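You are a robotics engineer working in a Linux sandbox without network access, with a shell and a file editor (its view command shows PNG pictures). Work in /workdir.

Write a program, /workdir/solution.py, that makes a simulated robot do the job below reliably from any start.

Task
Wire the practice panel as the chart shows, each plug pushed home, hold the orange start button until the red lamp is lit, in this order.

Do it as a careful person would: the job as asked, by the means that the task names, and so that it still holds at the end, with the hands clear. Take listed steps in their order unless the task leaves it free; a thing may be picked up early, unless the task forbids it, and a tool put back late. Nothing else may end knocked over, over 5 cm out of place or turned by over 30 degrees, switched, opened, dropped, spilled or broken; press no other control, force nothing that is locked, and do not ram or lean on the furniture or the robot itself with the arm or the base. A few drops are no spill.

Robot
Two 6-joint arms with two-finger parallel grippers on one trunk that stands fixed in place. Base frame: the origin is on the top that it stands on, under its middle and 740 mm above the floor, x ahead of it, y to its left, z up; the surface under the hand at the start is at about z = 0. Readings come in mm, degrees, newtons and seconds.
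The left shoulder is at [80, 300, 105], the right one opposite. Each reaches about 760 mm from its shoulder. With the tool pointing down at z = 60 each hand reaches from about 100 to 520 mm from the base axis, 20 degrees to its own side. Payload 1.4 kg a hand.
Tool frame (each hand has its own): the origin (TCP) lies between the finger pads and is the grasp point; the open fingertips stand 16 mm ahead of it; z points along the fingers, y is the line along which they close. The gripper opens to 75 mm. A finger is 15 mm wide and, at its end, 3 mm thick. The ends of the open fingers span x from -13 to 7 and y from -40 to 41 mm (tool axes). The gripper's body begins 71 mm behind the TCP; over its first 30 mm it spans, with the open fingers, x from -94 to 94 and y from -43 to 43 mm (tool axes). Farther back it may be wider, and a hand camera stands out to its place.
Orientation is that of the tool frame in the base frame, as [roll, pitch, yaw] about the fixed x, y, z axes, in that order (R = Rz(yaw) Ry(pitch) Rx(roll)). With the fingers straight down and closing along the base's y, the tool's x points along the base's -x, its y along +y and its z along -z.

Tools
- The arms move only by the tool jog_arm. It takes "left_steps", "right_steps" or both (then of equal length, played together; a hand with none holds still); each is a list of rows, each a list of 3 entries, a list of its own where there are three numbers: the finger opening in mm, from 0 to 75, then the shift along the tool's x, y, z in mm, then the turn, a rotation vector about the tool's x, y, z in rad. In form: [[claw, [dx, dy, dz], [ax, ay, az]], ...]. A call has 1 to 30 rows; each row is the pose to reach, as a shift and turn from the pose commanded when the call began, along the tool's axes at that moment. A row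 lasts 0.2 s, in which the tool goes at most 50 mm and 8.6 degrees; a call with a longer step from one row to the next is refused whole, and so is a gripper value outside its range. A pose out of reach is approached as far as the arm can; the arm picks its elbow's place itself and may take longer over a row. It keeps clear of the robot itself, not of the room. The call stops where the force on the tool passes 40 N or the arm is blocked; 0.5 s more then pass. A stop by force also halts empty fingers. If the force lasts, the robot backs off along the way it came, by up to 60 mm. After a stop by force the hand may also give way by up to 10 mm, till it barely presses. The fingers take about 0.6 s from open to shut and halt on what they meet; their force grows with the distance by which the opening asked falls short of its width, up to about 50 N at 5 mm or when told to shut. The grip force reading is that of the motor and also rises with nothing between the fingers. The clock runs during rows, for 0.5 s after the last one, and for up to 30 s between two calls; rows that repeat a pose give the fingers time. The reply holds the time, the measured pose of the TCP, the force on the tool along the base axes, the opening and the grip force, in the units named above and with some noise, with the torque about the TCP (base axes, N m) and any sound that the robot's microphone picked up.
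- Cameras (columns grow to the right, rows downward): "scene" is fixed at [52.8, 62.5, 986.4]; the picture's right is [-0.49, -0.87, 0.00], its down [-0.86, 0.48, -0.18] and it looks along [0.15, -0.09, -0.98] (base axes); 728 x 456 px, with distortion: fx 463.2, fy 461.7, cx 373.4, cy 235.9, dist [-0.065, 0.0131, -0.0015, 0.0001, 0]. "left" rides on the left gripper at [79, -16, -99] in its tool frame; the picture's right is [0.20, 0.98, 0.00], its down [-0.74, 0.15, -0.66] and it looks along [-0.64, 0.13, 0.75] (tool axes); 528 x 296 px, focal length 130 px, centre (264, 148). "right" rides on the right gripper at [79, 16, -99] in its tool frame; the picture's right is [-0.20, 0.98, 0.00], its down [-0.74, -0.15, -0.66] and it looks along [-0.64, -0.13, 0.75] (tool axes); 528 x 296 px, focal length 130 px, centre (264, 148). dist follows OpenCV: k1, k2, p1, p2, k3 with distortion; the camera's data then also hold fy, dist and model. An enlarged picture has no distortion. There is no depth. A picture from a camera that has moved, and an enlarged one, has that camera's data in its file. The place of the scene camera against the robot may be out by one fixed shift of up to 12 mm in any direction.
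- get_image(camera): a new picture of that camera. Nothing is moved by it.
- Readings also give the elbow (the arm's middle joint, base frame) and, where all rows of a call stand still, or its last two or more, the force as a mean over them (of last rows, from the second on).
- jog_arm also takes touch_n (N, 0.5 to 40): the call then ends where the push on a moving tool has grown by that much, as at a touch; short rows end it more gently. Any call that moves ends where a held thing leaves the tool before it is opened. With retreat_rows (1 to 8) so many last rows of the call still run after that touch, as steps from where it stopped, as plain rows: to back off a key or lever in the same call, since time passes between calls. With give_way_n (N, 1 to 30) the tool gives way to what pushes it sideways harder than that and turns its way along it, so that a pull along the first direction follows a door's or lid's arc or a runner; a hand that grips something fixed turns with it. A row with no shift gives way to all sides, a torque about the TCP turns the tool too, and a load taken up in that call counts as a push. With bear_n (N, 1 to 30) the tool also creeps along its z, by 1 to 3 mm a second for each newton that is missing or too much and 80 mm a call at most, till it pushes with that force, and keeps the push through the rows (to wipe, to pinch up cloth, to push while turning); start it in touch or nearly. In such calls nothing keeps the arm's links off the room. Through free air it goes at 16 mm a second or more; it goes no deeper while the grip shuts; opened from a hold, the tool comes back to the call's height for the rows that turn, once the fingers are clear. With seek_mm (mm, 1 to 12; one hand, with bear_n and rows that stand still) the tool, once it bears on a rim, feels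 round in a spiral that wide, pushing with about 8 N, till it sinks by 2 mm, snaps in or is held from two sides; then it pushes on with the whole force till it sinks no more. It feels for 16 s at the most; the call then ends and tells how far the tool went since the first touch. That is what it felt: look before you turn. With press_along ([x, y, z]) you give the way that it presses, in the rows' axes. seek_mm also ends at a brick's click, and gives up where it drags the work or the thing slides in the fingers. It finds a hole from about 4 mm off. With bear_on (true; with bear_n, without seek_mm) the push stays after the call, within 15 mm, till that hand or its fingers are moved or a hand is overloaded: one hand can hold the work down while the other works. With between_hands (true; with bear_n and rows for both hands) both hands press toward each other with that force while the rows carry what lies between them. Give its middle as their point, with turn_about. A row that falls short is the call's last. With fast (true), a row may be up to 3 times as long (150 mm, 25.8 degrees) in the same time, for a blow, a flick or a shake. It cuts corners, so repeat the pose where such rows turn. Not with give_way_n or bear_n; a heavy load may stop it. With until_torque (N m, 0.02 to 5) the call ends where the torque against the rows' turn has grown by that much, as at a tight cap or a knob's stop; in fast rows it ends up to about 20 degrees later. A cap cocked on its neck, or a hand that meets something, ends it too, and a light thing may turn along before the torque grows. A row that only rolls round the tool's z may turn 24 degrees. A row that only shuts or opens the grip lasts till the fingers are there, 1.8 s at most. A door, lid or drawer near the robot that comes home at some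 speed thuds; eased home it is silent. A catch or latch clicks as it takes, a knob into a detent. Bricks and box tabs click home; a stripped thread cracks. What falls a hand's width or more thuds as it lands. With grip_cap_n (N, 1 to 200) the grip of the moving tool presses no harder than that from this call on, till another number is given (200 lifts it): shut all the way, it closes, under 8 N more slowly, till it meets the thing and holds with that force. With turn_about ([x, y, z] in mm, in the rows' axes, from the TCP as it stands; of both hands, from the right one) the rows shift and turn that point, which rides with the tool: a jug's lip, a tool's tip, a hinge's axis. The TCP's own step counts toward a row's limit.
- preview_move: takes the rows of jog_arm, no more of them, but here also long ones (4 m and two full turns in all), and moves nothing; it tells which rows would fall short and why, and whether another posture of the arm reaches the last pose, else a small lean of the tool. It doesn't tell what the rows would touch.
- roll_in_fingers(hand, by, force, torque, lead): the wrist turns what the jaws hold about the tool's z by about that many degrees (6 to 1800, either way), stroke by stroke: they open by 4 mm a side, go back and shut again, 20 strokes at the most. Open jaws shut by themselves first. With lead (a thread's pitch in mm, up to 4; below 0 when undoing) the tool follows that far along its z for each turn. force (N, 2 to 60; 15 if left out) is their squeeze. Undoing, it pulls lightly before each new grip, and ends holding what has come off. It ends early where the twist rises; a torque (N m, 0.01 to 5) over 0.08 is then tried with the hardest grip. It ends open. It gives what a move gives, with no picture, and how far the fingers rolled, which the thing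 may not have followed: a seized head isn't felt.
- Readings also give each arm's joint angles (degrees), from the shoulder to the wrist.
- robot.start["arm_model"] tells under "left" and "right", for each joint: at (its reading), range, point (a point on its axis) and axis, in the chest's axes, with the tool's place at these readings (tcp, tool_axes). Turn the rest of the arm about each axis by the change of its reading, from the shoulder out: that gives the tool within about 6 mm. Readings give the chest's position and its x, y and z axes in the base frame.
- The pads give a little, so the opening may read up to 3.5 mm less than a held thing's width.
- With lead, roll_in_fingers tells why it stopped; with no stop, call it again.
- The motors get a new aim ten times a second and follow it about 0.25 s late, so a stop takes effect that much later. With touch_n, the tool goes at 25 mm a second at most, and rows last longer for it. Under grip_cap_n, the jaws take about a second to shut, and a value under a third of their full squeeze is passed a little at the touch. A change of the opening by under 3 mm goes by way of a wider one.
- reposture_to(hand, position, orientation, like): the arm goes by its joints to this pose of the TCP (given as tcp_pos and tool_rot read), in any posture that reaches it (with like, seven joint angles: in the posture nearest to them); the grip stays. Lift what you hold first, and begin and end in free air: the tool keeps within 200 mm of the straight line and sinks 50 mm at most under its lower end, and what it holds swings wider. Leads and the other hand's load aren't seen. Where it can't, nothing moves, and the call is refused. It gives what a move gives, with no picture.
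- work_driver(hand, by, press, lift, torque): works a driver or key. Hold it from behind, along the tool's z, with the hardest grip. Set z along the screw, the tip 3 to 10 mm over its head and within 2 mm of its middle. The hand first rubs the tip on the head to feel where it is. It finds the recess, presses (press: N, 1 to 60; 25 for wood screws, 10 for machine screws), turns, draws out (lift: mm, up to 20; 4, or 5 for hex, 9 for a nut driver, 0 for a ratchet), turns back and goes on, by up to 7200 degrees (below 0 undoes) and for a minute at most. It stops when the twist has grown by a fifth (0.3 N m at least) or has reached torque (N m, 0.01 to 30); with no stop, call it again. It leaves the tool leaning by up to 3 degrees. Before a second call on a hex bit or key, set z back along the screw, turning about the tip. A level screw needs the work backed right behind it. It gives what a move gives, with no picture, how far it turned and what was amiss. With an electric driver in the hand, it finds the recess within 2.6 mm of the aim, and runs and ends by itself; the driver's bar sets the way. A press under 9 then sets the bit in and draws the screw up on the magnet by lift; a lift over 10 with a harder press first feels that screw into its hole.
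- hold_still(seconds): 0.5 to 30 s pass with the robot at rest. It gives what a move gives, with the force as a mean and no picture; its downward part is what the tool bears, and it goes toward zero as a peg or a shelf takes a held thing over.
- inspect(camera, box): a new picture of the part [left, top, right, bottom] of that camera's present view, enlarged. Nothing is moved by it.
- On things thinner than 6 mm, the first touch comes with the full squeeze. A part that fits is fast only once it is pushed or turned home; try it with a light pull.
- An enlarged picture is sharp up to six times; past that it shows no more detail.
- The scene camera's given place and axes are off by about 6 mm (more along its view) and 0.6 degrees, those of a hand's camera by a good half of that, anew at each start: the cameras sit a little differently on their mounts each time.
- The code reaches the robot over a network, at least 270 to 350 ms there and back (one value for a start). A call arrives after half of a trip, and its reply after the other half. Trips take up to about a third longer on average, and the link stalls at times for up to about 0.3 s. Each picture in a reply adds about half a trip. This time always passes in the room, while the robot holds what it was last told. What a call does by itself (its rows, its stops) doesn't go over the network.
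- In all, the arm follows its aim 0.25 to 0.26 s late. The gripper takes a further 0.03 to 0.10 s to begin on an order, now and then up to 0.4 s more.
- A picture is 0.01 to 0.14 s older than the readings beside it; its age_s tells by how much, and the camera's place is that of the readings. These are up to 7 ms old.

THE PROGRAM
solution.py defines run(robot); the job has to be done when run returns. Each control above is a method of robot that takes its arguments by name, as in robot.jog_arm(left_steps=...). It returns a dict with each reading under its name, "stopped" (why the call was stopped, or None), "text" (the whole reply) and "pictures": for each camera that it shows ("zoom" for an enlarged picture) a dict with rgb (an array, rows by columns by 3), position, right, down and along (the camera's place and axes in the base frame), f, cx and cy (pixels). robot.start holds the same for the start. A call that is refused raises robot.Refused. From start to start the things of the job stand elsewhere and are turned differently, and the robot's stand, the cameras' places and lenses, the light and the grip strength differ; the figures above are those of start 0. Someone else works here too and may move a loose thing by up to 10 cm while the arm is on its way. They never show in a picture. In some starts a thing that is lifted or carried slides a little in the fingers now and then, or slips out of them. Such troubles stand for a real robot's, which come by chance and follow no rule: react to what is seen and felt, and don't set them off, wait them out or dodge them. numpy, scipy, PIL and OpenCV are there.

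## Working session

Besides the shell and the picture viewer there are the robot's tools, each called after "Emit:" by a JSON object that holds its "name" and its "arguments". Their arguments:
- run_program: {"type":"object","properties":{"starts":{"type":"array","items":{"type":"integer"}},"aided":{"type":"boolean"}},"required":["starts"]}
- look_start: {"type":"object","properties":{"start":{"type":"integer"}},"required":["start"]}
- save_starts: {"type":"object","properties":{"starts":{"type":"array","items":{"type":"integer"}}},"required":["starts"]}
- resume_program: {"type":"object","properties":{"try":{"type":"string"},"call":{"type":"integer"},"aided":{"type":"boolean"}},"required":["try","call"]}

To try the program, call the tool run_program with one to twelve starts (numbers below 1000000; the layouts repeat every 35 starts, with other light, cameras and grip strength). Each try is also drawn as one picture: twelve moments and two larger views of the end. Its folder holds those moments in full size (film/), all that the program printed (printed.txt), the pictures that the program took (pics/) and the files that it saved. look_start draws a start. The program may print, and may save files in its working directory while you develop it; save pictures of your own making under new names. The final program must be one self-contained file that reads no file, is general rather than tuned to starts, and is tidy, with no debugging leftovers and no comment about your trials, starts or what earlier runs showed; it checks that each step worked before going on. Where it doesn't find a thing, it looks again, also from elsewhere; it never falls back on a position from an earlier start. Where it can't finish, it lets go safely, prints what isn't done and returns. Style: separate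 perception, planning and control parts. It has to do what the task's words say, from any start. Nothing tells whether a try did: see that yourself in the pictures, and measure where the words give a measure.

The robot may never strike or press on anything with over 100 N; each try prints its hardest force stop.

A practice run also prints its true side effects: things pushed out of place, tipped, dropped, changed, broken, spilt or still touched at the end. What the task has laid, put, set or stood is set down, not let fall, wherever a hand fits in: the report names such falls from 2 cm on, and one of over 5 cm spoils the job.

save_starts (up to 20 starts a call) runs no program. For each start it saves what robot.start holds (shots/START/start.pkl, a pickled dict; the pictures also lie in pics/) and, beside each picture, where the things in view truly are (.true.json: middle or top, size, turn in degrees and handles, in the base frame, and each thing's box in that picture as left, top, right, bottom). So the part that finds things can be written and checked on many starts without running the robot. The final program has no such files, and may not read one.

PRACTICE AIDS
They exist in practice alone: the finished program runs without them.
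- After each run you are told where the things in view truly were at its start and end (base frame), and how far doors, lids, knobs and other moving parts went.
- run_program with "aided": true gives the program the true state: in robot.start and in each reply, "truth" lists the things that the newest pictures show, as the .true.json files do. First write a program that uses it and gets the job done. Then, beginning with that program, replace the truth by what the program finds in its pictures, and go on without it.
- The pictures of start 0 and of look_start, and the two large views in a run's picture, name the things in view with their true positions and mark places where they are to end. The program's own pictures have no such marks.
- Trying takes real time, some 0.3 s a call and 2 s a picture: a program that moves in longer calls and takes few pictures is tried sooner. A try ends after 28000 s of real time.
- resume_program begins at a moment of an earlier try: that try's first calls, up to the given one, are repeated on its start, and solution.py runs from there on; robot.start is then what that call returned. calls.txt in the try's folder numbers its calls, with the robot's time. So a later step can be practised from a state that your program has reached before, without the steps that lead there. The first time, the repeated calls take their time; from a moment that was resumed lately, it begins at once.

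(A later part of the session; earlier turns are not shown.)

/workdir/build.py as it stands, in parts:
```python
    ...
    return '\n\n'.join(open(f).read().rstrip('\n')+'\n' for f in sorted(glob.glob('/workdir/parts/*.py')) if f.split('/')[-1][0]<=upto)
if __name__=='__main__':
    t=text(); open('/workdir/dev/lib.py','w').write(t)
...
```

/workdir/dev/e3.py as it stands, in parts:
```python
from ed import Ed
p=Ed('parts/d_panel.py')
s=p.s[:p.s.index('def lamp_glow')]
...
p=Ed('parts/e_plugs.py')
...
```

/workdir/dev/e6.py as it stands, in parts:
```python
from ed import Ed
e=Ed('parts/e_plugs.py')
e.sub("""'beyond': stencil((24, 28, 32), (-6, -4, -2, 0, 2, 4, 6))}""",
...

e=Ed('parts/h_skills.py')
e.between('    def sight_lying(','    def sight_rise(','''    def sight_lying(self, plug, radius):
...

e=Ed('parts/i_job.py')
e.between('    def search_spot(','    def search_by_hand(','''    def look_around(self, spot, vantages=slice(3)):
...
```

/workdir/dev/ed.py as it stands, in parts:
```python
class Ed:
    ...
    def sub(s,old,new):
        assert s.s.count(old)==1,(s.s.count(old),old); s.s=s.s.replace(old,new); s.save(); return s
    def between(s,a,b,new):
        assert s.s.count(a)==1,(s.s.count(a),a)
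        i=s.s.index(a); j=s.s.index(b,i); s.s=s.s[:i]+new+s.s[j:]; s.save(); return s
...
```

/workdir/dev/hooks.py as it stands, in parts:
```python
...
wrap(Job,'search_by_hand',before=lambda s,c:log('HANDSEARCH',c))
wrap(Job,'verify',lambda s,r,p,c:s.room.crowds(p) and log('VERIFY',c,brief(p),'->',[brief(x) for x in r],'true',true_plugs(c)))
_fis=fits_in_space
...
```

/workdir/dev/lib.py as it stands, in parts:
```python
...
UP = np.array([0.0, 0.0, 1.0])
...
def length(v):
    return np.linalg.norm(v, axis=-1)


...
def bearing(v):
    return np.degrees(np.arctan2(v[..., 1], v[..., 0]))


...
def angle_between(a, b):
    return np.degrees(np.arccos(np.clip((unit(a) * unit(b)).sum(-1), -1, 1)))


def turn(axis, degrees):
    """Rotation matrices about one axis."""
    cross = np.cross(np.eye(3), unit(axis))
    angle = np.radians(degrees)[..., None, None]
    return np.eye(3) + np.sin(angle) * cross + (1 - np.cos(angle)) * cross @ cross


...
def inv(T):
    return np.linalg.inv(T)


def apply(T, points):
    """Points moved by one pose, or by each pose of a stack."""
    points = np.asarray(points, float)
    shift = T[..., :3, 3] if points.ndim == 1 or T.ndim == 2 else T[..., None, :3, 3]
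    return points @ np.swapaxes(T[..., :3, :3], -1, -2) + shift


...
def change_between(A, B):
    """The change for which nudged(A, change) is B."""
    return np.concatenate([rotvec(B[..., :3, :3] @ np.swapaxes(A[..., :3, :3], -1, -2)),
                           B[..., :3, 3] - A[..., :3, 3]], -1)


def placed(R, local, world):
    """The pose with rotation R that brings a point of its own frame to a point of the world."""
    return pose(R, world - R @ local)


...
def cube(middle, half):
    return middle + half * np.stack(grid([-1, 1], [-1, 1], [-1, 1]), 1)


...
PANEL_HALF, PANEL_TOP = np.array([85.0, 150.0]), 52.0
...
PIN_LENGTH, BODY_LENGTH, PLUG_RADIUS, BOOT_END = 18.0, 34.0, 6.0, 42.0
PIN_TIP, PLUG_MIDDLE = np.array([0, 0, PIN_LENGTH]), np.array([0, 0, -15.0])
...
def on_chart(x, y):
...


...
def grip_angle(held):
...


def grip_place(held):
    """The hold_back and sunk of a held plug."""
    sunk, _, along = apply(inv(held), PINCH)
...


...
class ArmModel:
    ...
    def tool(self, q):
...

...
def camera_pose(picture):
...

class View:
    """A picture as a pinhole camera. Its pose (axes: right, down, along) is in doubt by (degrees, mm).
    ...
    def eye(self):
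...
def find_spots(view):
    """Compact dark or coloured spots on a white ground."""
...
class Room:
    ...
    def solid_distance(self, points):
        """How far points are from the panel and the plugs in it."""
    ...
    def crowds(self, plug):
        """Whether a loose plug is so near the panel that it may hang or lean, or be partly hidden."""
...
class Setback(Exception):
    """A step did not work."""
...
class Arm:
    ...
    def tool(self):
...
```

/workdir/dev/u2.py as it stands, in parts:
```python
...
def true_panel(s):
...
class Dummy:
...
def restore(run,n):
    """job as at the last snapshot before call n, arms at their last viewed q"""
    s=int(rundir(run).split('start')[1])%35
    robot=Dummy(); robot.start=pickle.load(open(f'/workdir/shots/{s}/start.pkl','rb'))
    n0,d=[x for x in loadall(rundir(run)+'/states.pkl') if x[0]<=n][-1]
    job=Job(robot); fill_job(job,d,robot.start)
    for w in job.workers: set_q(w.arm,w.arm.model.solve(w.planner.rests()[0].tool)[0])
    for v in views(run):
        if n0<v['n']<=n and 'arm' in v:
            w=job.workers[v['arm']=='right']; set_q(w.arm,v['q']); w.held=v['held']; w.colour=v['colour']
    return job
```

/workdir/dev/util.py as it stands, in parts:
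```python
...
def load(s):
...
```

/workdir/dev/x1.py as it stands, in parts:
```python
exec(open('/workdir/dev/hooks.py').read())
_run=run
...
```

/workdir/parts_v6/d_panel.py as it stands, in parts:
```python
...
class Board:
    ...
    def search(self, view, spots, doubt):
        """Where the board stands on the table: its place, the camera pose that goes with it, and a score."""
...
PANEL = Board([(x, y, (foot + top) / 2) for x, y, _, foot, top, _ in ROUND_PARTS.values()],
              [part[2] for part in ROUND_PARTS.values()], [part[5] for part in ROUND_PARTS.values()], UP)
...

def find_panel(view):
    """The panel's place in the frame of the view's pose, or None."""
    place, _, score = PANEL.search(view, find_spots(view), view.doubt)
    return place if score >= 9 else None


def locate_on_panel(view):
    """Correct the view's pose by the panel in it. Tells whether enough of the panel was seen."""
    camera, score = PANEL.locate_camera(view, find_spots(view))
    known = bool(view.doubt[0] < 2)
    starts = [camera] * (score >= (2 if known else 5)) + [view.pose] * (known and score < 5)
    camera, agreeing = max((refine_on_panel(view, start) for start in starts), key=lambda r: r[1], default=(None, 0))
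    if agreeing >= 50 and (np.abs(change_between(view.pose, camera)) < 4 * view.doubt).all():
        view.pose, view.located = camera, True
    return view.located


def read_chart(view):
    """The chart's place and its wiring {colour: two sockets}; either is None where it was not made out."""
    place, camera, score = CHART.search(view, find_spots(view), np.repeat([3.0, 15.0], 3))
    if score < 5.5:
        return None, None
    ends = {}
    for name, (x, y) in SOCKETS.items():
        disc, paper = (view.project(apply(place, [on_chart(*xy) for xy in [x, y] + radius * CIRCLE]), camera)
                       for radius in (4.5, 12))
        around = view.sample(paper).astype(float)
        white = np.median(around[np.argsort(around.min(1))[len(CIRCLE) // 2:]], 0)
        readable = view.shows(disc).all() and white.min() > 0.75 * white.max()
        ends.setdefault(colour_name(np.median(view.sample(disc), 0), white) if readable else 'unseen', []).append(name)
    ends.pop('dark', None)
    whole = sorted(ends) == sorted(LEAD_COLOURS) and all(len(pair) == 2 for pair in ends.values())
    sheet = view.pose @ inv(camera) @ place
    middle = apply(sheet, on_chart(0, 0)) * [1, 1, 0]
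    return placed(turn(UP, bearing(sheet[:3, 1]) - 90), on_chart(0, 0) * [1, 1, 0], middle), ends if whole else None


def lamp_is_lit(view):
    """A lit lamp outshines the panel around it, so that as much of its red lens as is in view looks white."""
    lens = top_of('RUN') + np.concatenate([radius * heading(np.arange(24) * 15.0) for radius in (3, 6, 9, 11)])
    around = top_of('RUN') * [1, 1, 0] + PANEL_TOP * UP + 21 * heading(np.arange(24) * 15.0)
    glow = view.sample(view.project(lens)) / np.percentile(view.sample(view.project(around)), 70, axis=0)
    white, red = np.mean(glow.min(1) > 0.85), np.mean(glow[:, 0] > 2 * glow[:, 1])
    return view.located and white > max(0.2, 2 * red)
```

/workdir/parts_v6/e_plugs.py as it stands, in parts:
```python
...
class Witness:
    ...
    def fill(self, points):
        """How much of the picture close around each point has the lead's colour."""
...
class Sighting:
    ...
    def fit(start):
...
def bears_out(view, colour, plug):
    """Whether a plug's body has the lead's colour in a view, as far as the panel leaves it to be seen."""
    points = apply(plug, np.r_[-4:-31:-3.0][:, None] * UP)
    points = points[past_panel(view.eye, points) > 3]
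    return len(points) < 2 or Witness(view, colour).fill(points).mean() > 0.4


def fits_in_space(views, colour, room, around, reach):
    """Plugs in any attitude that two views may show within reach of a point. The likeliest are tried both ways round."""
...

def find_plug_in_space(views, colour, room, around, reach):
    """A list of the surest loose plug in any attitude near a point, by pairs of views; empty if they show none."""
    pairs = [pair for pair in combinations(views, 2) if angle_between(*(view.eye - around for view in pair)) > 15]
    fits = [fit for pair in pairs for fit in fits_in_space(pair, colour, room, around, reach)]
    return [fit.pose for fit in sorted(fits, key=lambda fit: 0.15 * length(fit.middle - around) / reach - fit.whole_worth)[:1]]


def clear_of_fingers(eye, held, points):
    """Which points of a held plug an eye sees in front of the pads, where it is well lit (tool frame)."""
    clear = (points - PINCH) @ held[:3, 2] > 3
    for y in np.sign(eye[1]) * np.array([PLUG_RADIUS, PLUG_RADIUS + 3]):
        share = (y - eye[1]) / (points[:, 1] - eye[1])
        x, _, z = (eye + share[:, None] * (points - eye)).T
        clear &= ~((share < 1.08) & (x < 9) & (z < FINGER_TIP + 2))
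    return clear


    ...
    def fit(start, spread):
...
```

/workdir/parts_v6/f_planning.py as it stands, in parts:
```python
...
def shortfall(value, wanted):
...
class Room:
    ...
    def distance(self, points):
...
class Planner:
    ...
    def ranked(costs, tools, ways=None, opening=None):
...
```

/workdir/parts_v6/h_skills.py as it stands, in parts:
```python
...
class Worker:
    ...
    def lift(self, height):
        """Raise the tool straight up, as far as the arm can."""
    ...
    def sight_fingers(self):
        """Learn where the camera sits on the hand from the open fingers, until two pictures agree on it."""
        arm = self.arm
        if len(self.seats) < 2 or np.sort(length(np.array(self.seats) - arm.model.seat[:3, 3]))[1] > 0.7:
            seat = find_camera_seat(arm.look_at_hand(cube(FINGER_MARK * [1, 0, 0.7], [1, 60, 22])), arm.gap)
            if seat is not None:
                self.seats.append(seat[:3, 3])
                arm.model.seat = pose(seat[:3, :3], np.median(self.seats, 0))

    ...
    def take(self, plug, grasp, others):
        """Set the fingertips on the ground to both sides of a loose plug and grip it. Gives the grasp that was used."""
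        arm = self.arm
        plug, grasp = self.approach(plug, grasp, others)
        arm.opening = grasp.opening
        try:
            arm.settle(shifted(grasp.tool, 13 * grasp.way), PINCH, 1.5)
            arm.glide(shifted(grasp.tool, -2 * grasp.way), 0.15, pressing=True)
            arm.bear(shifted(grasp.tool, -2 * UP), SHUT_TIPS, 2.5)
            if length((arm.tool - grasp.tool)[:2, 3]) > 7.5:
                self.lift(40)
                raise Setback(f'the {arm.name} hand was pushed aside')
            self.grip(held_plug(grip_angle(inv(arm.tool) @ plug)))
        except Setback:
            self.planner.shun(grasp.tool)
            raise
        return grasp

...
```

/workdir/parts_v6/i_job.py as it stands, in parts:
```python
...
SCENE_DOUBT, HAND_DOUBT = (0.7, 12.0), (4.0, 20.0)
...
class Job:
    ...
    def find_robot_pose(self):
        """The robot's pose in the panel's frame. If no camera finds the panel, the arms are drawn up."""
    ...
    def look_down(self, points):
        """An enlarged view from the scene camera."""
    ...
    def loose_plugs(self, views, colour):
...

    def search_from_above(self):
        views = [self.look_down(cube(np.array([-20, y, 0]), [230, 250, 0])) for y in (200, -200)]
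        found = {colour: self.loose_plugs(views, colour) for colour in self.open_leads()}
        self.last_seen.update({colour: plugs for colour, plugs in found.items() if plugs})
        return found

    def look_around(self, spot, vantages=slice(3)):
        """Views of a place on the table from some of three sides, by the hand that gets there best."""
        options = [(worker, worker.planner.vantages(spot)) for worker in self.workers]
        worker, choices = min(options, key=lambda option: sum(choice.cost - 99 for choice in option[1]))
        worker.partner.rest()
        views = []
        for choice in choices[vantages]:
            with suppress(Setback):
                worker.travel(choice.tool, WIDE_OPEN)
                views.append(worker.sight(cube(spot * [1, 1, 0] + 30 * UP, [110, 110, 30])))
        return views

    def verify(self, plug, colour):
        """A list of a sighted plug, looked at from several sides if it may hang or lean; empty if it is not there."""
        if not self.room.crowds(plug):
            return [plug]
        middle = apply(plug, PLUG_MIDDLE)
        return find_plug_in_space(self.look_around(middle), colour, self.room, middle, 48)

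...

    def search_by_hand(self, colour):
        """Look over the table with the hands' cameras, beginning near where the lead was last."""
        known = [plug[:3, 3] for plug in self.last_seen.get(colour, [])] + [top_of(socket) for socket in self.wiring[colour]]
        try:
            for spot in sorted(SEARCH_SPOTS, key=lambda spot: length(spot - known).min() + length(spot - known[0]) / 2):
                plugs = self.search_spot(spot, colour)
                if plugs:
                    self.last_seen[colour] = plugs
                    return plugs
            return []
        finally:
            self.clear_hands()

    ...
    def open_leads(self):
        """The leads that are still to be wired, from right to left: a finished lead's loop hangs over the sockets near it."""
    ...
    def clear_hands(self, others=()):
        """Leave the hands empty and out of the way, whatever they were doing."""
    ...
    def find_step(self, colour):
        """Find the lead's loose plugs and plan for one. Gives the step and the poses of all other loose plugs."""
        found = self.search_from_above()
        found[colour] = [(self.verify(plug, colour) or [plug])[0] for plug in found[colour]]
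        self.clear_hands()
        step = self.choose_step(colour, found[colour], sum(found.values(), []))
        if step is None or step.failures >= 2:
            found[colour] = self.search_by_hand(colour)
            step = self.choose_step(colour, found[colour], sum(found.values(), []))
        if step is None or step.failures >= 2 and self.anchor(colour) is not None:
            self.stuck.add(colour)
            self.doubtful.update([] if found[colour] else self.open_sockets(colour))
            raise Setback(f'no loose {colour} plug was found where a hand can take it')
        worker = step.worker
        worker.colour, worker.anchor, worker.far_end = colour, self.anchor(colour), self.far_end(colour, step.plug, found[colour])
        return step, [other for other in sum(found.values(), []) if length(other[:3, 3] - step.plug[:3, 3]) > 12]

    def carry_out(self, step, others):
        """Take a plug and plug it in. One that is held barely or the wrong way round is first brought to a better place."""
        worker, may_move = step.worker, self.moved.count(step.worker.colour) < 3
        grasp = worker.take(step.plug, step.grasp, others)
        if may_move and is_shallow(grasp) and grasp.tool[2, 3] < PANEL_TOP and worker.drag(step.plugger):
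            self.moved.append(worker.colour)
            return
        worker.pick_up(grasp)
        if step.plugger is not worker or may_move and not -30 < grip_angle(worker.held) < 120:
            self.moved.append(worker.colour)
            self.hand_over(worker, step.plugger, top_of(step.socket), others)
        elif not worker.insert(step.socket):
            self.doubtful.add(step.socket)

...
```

View /workdir/dev/v.png

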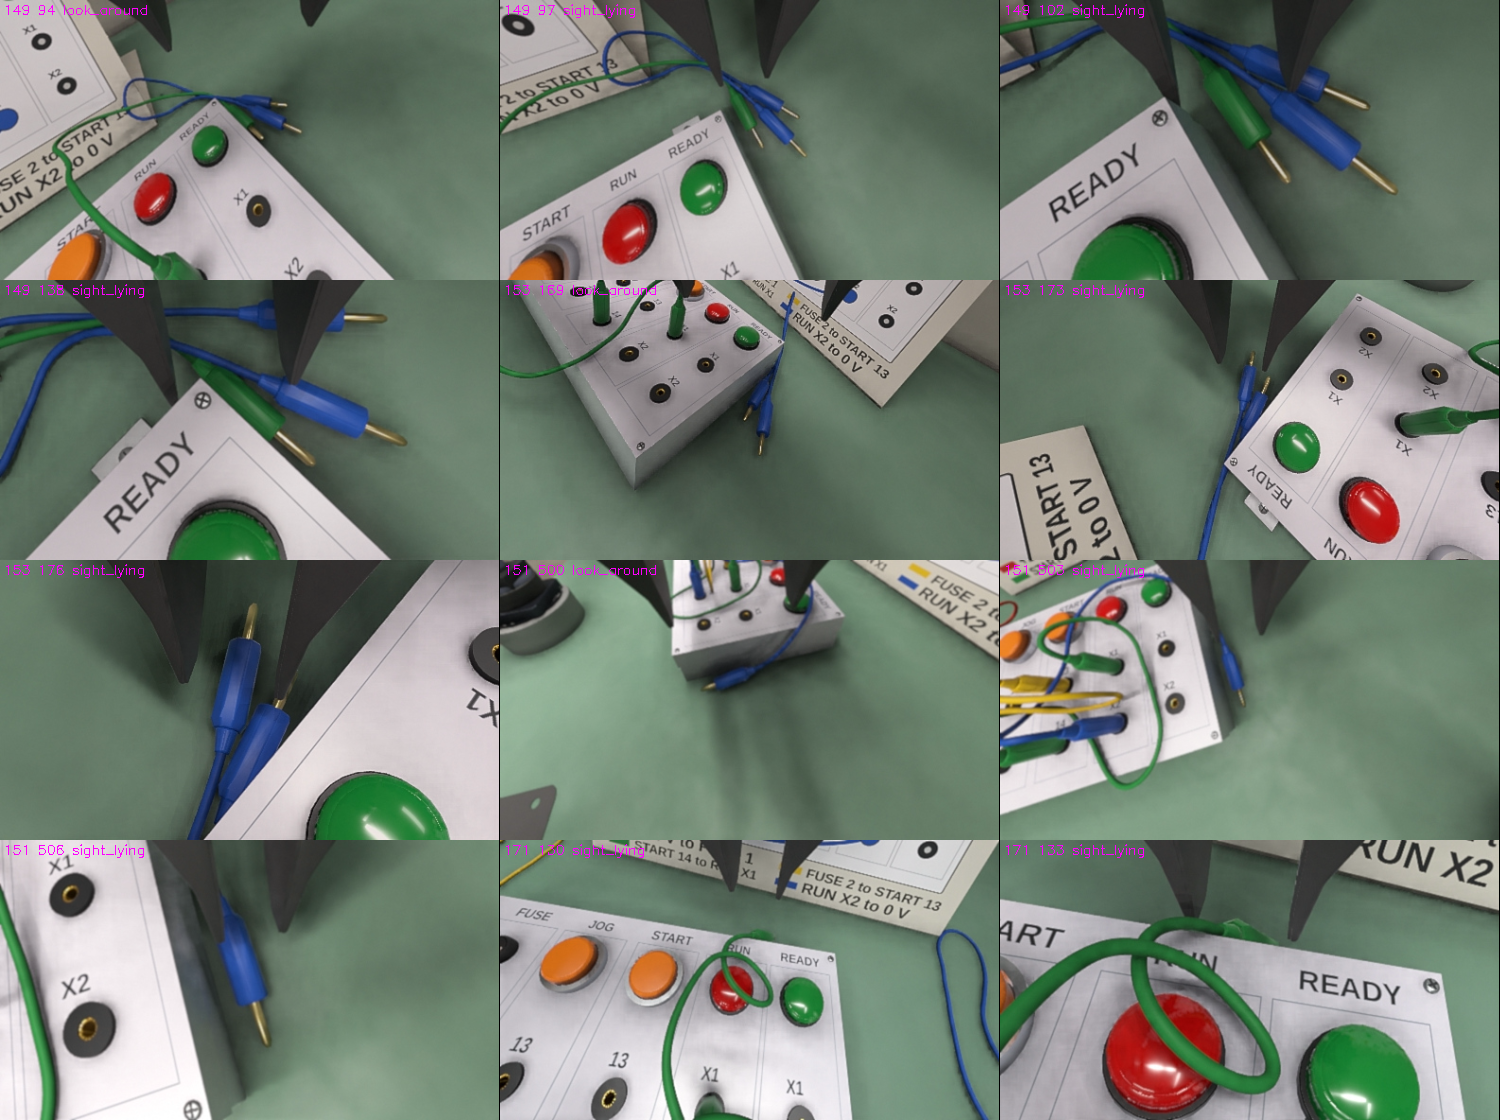

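```bash
cd /workdir && cat > dev/e7.py <<'EOF'
from ed import Ed
e=Ed('parts/d_panel.py')
e.between('def find_panel(','def locate_on_panel(','''def stood(view, camera, place, middle):
    """A board's place as it would be with the camera at the view's own pose, stood level with its middle kept."""
    place = view.pose @ inv(camera) @ place
    return placed(turn(UP, bearing(place[:3, 1]) - 90), middle * [1, 1, 0], apply(place, middle) * [1, 1, 0])


def find_panel(view):
    """The panel's place in the frame of the view's pose, or None."""
    place, camera, score = PANEL.search(view, find_spots(view), view.doubt)
    return stood(view, camera, place, PANEL_TOP * UP) if score >= 9 else None


''')
e.between('    sheet = view.pose @ inv(camera) @ place','''

def lamp_is_lit''','''    return stood(view, camera, place, on_chart(0, 0)), ends if whole else None
''')
e=Ed('parts/e_plugs.py')
e.sub('fill(points).mean() > 0.4','fill(points).mean() > 0.2')
e.between('def find_plug_in_space(','def clear_of_fingers(','''def find_plug_in_space(views, colour, room, around, reach, earlier=()):
    """A list of the surest loose plug in any attitude near a point; empty if no pair of views, one of them new, shows one."""
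    fits = []
    for first, second in [*combinations(views, 2), *product(views, earlier)]:
        if angle_between(first.eye - around, second.eye - around) > 15:
            fits += fits_in_space([first, second], colour, room, around, reach)
    fits.sort(key=lambda fit: 0.6 * length(fit.middle - around) / reach - fit.whole_worth)
    return [fit.pose for fit in fits[:1]]


''')
e=Ed('parts/h_skills.py')
e.sub("""            if length((arm.tool - grasp.tool)[:2, 3]) > 7.5:
                self.lift(40)
                raise Setback(f'the {arm.name} hand was pushed aside')""","""            miss = arm.tool[:3, 3] - grasp.tool[:3, 3]
            if length(miss[:2]) > 7.5 or miss[2] > 10:
                self.lift(40)
                raise Setback(f'the {arm.name} hand does not get down to the {self.colour} plug')""")
e=Ed('parts/i_job.py')
e.between('    def search_from_above(','    def look_around(','')
e.between('    def verify(','    def search_by_hand(','''    def verify(self, plug, colour, views):
        """A list of a plug seen in some views. Where it may hang or lean it is looked at anew, and may not be found."""
        if not self.room.crowds(plug):
            return [plug]
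        middle = apply(plug, PLUG_MIDDLE)
        return find_plug_in_space(self.look_around(middle), colour, self.room, middle, 48, views)

    def search_from_above(self, colour):
        """The loose plugs of all open leads, with those of one lead verified. A guess on the table stands without that."""
        views = [self.look_down(cube(np.array([-20, y, 0]), [230, 250, 0])) for y in (200, -200)]
        found = {lead: self.loose_plugs(views, lead) for lead in self.open_leads()}
        try:
            found[colour] = [plug for guess in found[colour]
                             for plug in self.verify(guess, colour, views) or [guess] * int(guess[2, 3] < PANEL_TOP)]
        finally:
            self.clear_hands()
        self.last_seen.update({lead: plugs for lead, plugs in found.items() if plugs})
        return found

    def search_spot(self, spot, colour):
        """Look for plugs around a spot with a hand's camera: on and beside the panel from several sides."""
        def verified(guesses):
            return [plug for guess in guesses[:2] for plug in self.verify(guess, colour, views)]
        side = self.setbacks.count(colour) % 3
        views = self.look_around(spot, slice(3) if self.room.solid_distance(spot) < 100 else slice(side, side + 1))
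        return verified(self.loose_plugs(views, colour)) or verified(find_plug_in_space(views, colour, self.room, spot, 120))

''')
e.sub('''        found = self.search_from_above()
        found[colour] = [(self.verify(plug, colour) or [plug])[0] for plug in found[colour]]
        self.clear_hands()
''','''        found = self.search_from_above(colour)
''')
e.sub('''        if step.plugger is not worker or may_move and not -30 < grip_angle(worker.held) < 120:''','''        handy = -30 < grip_angle(worker.held) < 120 and grip_place(worker.held)[0] < BODY_LENGTH - 1.5
        if step.plugger is not worker or may_move and not handy:''')
e=Ed('dev/hooks.py'); e.sub("lambda s,r,p,c:s.room.crowds","lambda s,r,p,c,v:s.room.crowds")
EOF
cd dev && python e7.py && cd .. && python build.py && cd dev && cat > t48.py <<'EOF'
from u2 import *
from multiprocessing import Pool
def one(s):
    robot=Dummy(); robot.start=pickle.load(open(f'/workdir/shots/{s}/start.pkl','rb')); P=true_panel(s)
    job=Job(robot); job.rig.picture=lambda c,*a: robot.start['pictures'][c]
    try: rp=job.find_robot_pose()
    except Exception as e: return s,'none'
    pic=robot.start['pictures']['scene']; v=View(pic,rp@camera_pose(pic),SCENE_DOUBT); ok=locate_on_panel(v)
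    pl,w=read_chart(v)
    return s,change_between(P,inv(rp))[2:5].round(1).tolist(),ok,w is not None,v.eye.round().tolist()
if __name__=='__main__':
    with Pool(2) as p:
        for r in p.map(one,sorted(int(x) for x in os.listdir('/workdir/shots'))): print(r)
EOF
timeout 400 python t48.py; awk 'length>135{print FILENAME": "FNR": "length}' ../parts/*.py
```

```text
(0, [0.2, 3.8, 6.4], True, True, [-184.0, 45.0, 980.0])
(1, [0.4, 1.5, 17.4], True, False, [-441.0, 110.0, 1306.0])
(2, [-0.1, 12.4, -9.7], True, False, [-907.0, -527.0, 638.0])
(3, [0.6, -4.6, -16.8], True, True, [-268.0, 25.0, 1011.0])
(4, [-0.3, -1.6, -1.5], True, True, [-241.0, 53.0, 949.0])
(5, [-0.1, -16.2, 16.9], True, False, [-562.0, 395.0, 589.0])
(6, [-0.3, -13.5, -12.0], True, True, [-248.0, -10.0, 963.0])
(7, [0.7, 11.0, -2.3], True, True, [-456.0, -166.0, 1272.0])
(8, [-0.2, -4.0, -2.1], True, True, [-298.0, -93.0, 929.0])
(9, [-0.4, 4.2, -9.1], True, True, [-268.0, -120.0, 977.0])
(10, [0.9, -2.6, -3.9], True, True, [-223.0, 43.0, 1004.0])
(11, [0.4, 2.4, -14.6], True, True, [-244.0, -30.0, 976.0])
(12, [-0.4, -4.3, 0.8], True, True, [-614.0, 524.0, 1054.0])
(13, [0.5, -1.2, -1.6], True, True, [-260.0, -87.0, 988.0])
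(14, [0.1, -0.1, -8.3], True, True, [-339.0, 24.0, 1333.0])
(15, [-0.3, -2.8, -5.0], True, True, [-241.0, 11.0, 1026.0])
(16, [0.1, 10.8, -5.2], True, True, [-259.0, 112.0, 996.0])
(17, [0.1, 6.5, -5.1], True, False, [-236.0, 102.0, 1000.0])
(18, [-0.0, -0.1, -1.3], True, True, [-282.0, -45.0, 952.0])
(19, [-0.5, -2.8, -0.9], True, True, [-403.0, 339.0, 872.0])
(20, [0.0, -22.6, 13.1], True, True, [-194.0, 36.0, 999.0])
(21, [-0.7, 2.2, 2.5], True, False, [-223.0, -226.0, 1021.0])
(22, [0.0, 7.5, -6.6], True, True, [-431.0, 515.0, 734.0])
(23, [0.5, 2.2, 8.9], True, True, [-134.0, -582.0, 804.0])
(24, [-0.1, -10.9, -3.1], True, False, [-193.0, 101.0, 989.0])
(25, [0.5, 4.6, 2.6], True, True, [-302.0, 487.0, 851.0])
(26, [0.2, -10.6, -13.9], True, True, [-180.0, 225.0, 955.0])
(27, [-0.4, -5.3, -3.1], True, True, [-218.0, 123.0, 974.0])
(28, [0.1, 4.0, -4.8], True, True, [-229.0, 58.0, 995.0])
(29, [0.1, 9.6, 9.7], True, False, [-576.0, -616.0, 1025.0])
(30, [0.0, 3.9, 3.5], True, False, [-432.0, -654.0, 758.0])
(31, [-0.7, -2.4, -0.6], True, True, [-299.0, -78.0, 969.0])
(32, [-0.2, -16.9, -2.7], True, True, [-474.0, -459.0, 656.0])
(33, [0.1, -1.3, 8.6], True, True, [-249.0, -67.0, 934.0])
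(34, [0.7, -6.2, -3.1], True, True, [-263.0, -26.0, 1009.0])
(164, [-0.2, 1.5, 8.3], True, False, [-311.0, -766.0, 286.0])
../parts/f_planning.py: 306: 146
../parts/f_planning.py: 307: 136
```

```bash
cd /workdir/dev && python - <<'EOF'
from ed import Ed
e=Ed('parts/f_planning.py')
e.between("        costs += 8 * shortfall(np.minimum(self.room.distance(cord)","        return self.ranked(costs, tools)\n\n    def berths","""        cord_room = np.minimum(self.room.distance(cord), length(cord[..., None, :2] - feet[:, :2]).min(-1) - 45).min(0)
        costs += 8 * shortfall(cord_room, 10).clip(0, 3) + 10 * shortfall(self.room.solid_distance(towed).clip(0), 70)
        costs += 30 * shortfall(length(towed[:, None] - feet).min(1), 190)
""")
EOF
cd .. && python build.py final && (python -m pyflakes solution.py 2>/dev/null; python - <<'EOF'
import re,ast
s=open('/workdir/solution.py').read(); t=ast.parse(s)
names=[n.name for n in ast.walk(t) if isinstance(n,(ast.FunctionDef,ast.ClassDef))]+[x.id for n in t.body if isinstance(n,ast.Assign) for tg in n.targets for x in ast.walk(tg) if isinstance(x,ast.Name)]
print('unused',[n for n in names if len(re.findall(r'\b'+n+r'\b',s))<2]); print(len(s.split('\n')),'lines', 'open(' in s, 'truth' in s)
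EOF
) && cd dev && timeout 400 python mock.py 22 31 2>&1 | cut -c1-400; cd ..; rm -rf parts_v7; cp -r parts parts_v7
```

```text
unused ['run', 'LEAD_LENGTH']
2390 lines False False
start 22
Done: the panel is wired and the red lamp was lit.
   Gr63 p25@-43,-154 [RUN X1 az-168 s0.8 d345 e36] Gl-75 drag[-155. -118.] Gr90 p36@-44,-153 [START 14 az-167 s0.9 d281 e26] Br74 p25@43,-154 [RUN X2 az-178 s0.8 d345 e27] Yr-98 lay[-44. 220.] Yr66 p25@-57,154 [FUSE 2 az-128 s0.8 d281 e29] Yl82 p28@89,127 [START 13 az98 s0.8 d295 e27] Rl66 p25@-89,127 [+24 V az138 s0.8 d345 e36] Rr66 p25@-72,154 [FUSE 1 az-138 s0.9 d281 e29] Br74 p25@89,-127 [0 V 
start 31
Setback: no loose red plug was found where a hand can take it.
Done: the panel is wired and the red lamp was lit.
   Gr90 p36@87,-127 [RUN X1 az-127 s0.9 d295 e27] Gr82 p28@89,-127 [START 14 az-117 s0.8 d295 e27] Br66 p25@89,-127 [RUN X2 az-108 s0.7 d281 e29] Yl75 p25@89,127 [FUSE 2 az178 s0.8 d330 e31] Yl74 p25@89,127 [START 13 az98 s0.6 d346 e39] Rl66 p25@0,154 [+24 V az-162 s0.8 d330 e28] Bl66 p25@43,-154 [0 V az-162 s0.7 d330 e31] | calls 245 705s sim 40s
```

```bash
cd /workdir && grep -n "LEAD_LENGTH" -r parts solution.py && cat build.py
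```

```text
parts/b_models.py:16:LEAD_COLOURS, LEAD_LENGTH, CORD_LENGTH = ('red', 'yellow', 'green', 'blue'), 350.0, 295.0
solution.py:168:LEAD_COLOURS, LEAD_LENGTH, CORD_LENGTH = ('red', 'yellow', 'green', 'blue'), 350.0, 295.0
import glob,sys
def text(upto='z'):
    return '\n\n'.join(open(f).read().rstrip('\n')+'\n' for f in sorted(glob.glob('/workdir/parts/*.py')) if f.split('/')[-1][0]<=upto)
if __name__=='__main__':
    t=text(); open('/workdir/dev/lib.py','w').write(t)
    if len(sys.argv)>1:
        if sys.argv[1]=='final': open('/workdir/solution.py','w').write(t)
        else: open('/workdir/solution.py','w').write(t+'\n\n'+open('/workdir/dev/'+sys.argv[1]).read())
```

```bash
cd /workdir && sed -i "s/^LEAD_COLOURS, LEAD_LENGTH, CORD_LENGTH = ('red', 'yellow', 'green', 'blue'), 350.0, 295.0/LEAD_COLOURS, CORD_LENGTH = ('red', 'yellow', 'green', 'blue'), 295.0/" parts/b_models.py && sed -n 10,20p parts/b_models.py && python build.py final && python -c "
import ast,sys
src=open('solution.py').read()
ast.parse(src)
import solution
print('ok',len(src.splitlines()))" && cp parts/*.py parts_v7/ && (python -m pyflakes solution.py 2>&1 | head)
```

```text
# name: x, y, radius, foot, top, colour
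FITTINGS = {'FUSE': (48, 76, 8, 52, 62, 'dark'), 'JOG': (48, 27, 13.5, 58, 66, 'orange'),
            'START': (48, -25, 13.5, 58, 66, 'orange'), 'RUN': (48, -75, 14.2, 52, 62, 'red'),
            'READY': (48, -122, 14.2, 52, 62, 'green'), 'SUPPLY': (48, 122, 17, 52, 52, 'cyan')}
ROUND_PARTS = {name: (x, y, SOCKET_RADIUS, PANEL_TOP, SOCKET_TOP, {'+24 V': 'red', '0 V': 'blue'}.get(name, 'dark'))
               for name, (x, y) in SOCKETS.items()} | FITTINGS
LEAD_COLOURS, CORD_LENGTH = ('red', 'yellow', 'green', 'blue'), 295.0

# The chart leans on a stand and shows the panel enlarged. Its origin is the middle of its lower edge.
CHART_SCALE, CHART_MIDDLE, CHART_SIZE = 1.26, 156.0, np.array([195.0, 420.0, 268.0])
CHART_SLOPE = np.array([np.cos(np.radians(61.5)), 0, np.sin(np.radians(61.5))])
ok 2389
python3.13: No module named pyflakes
```

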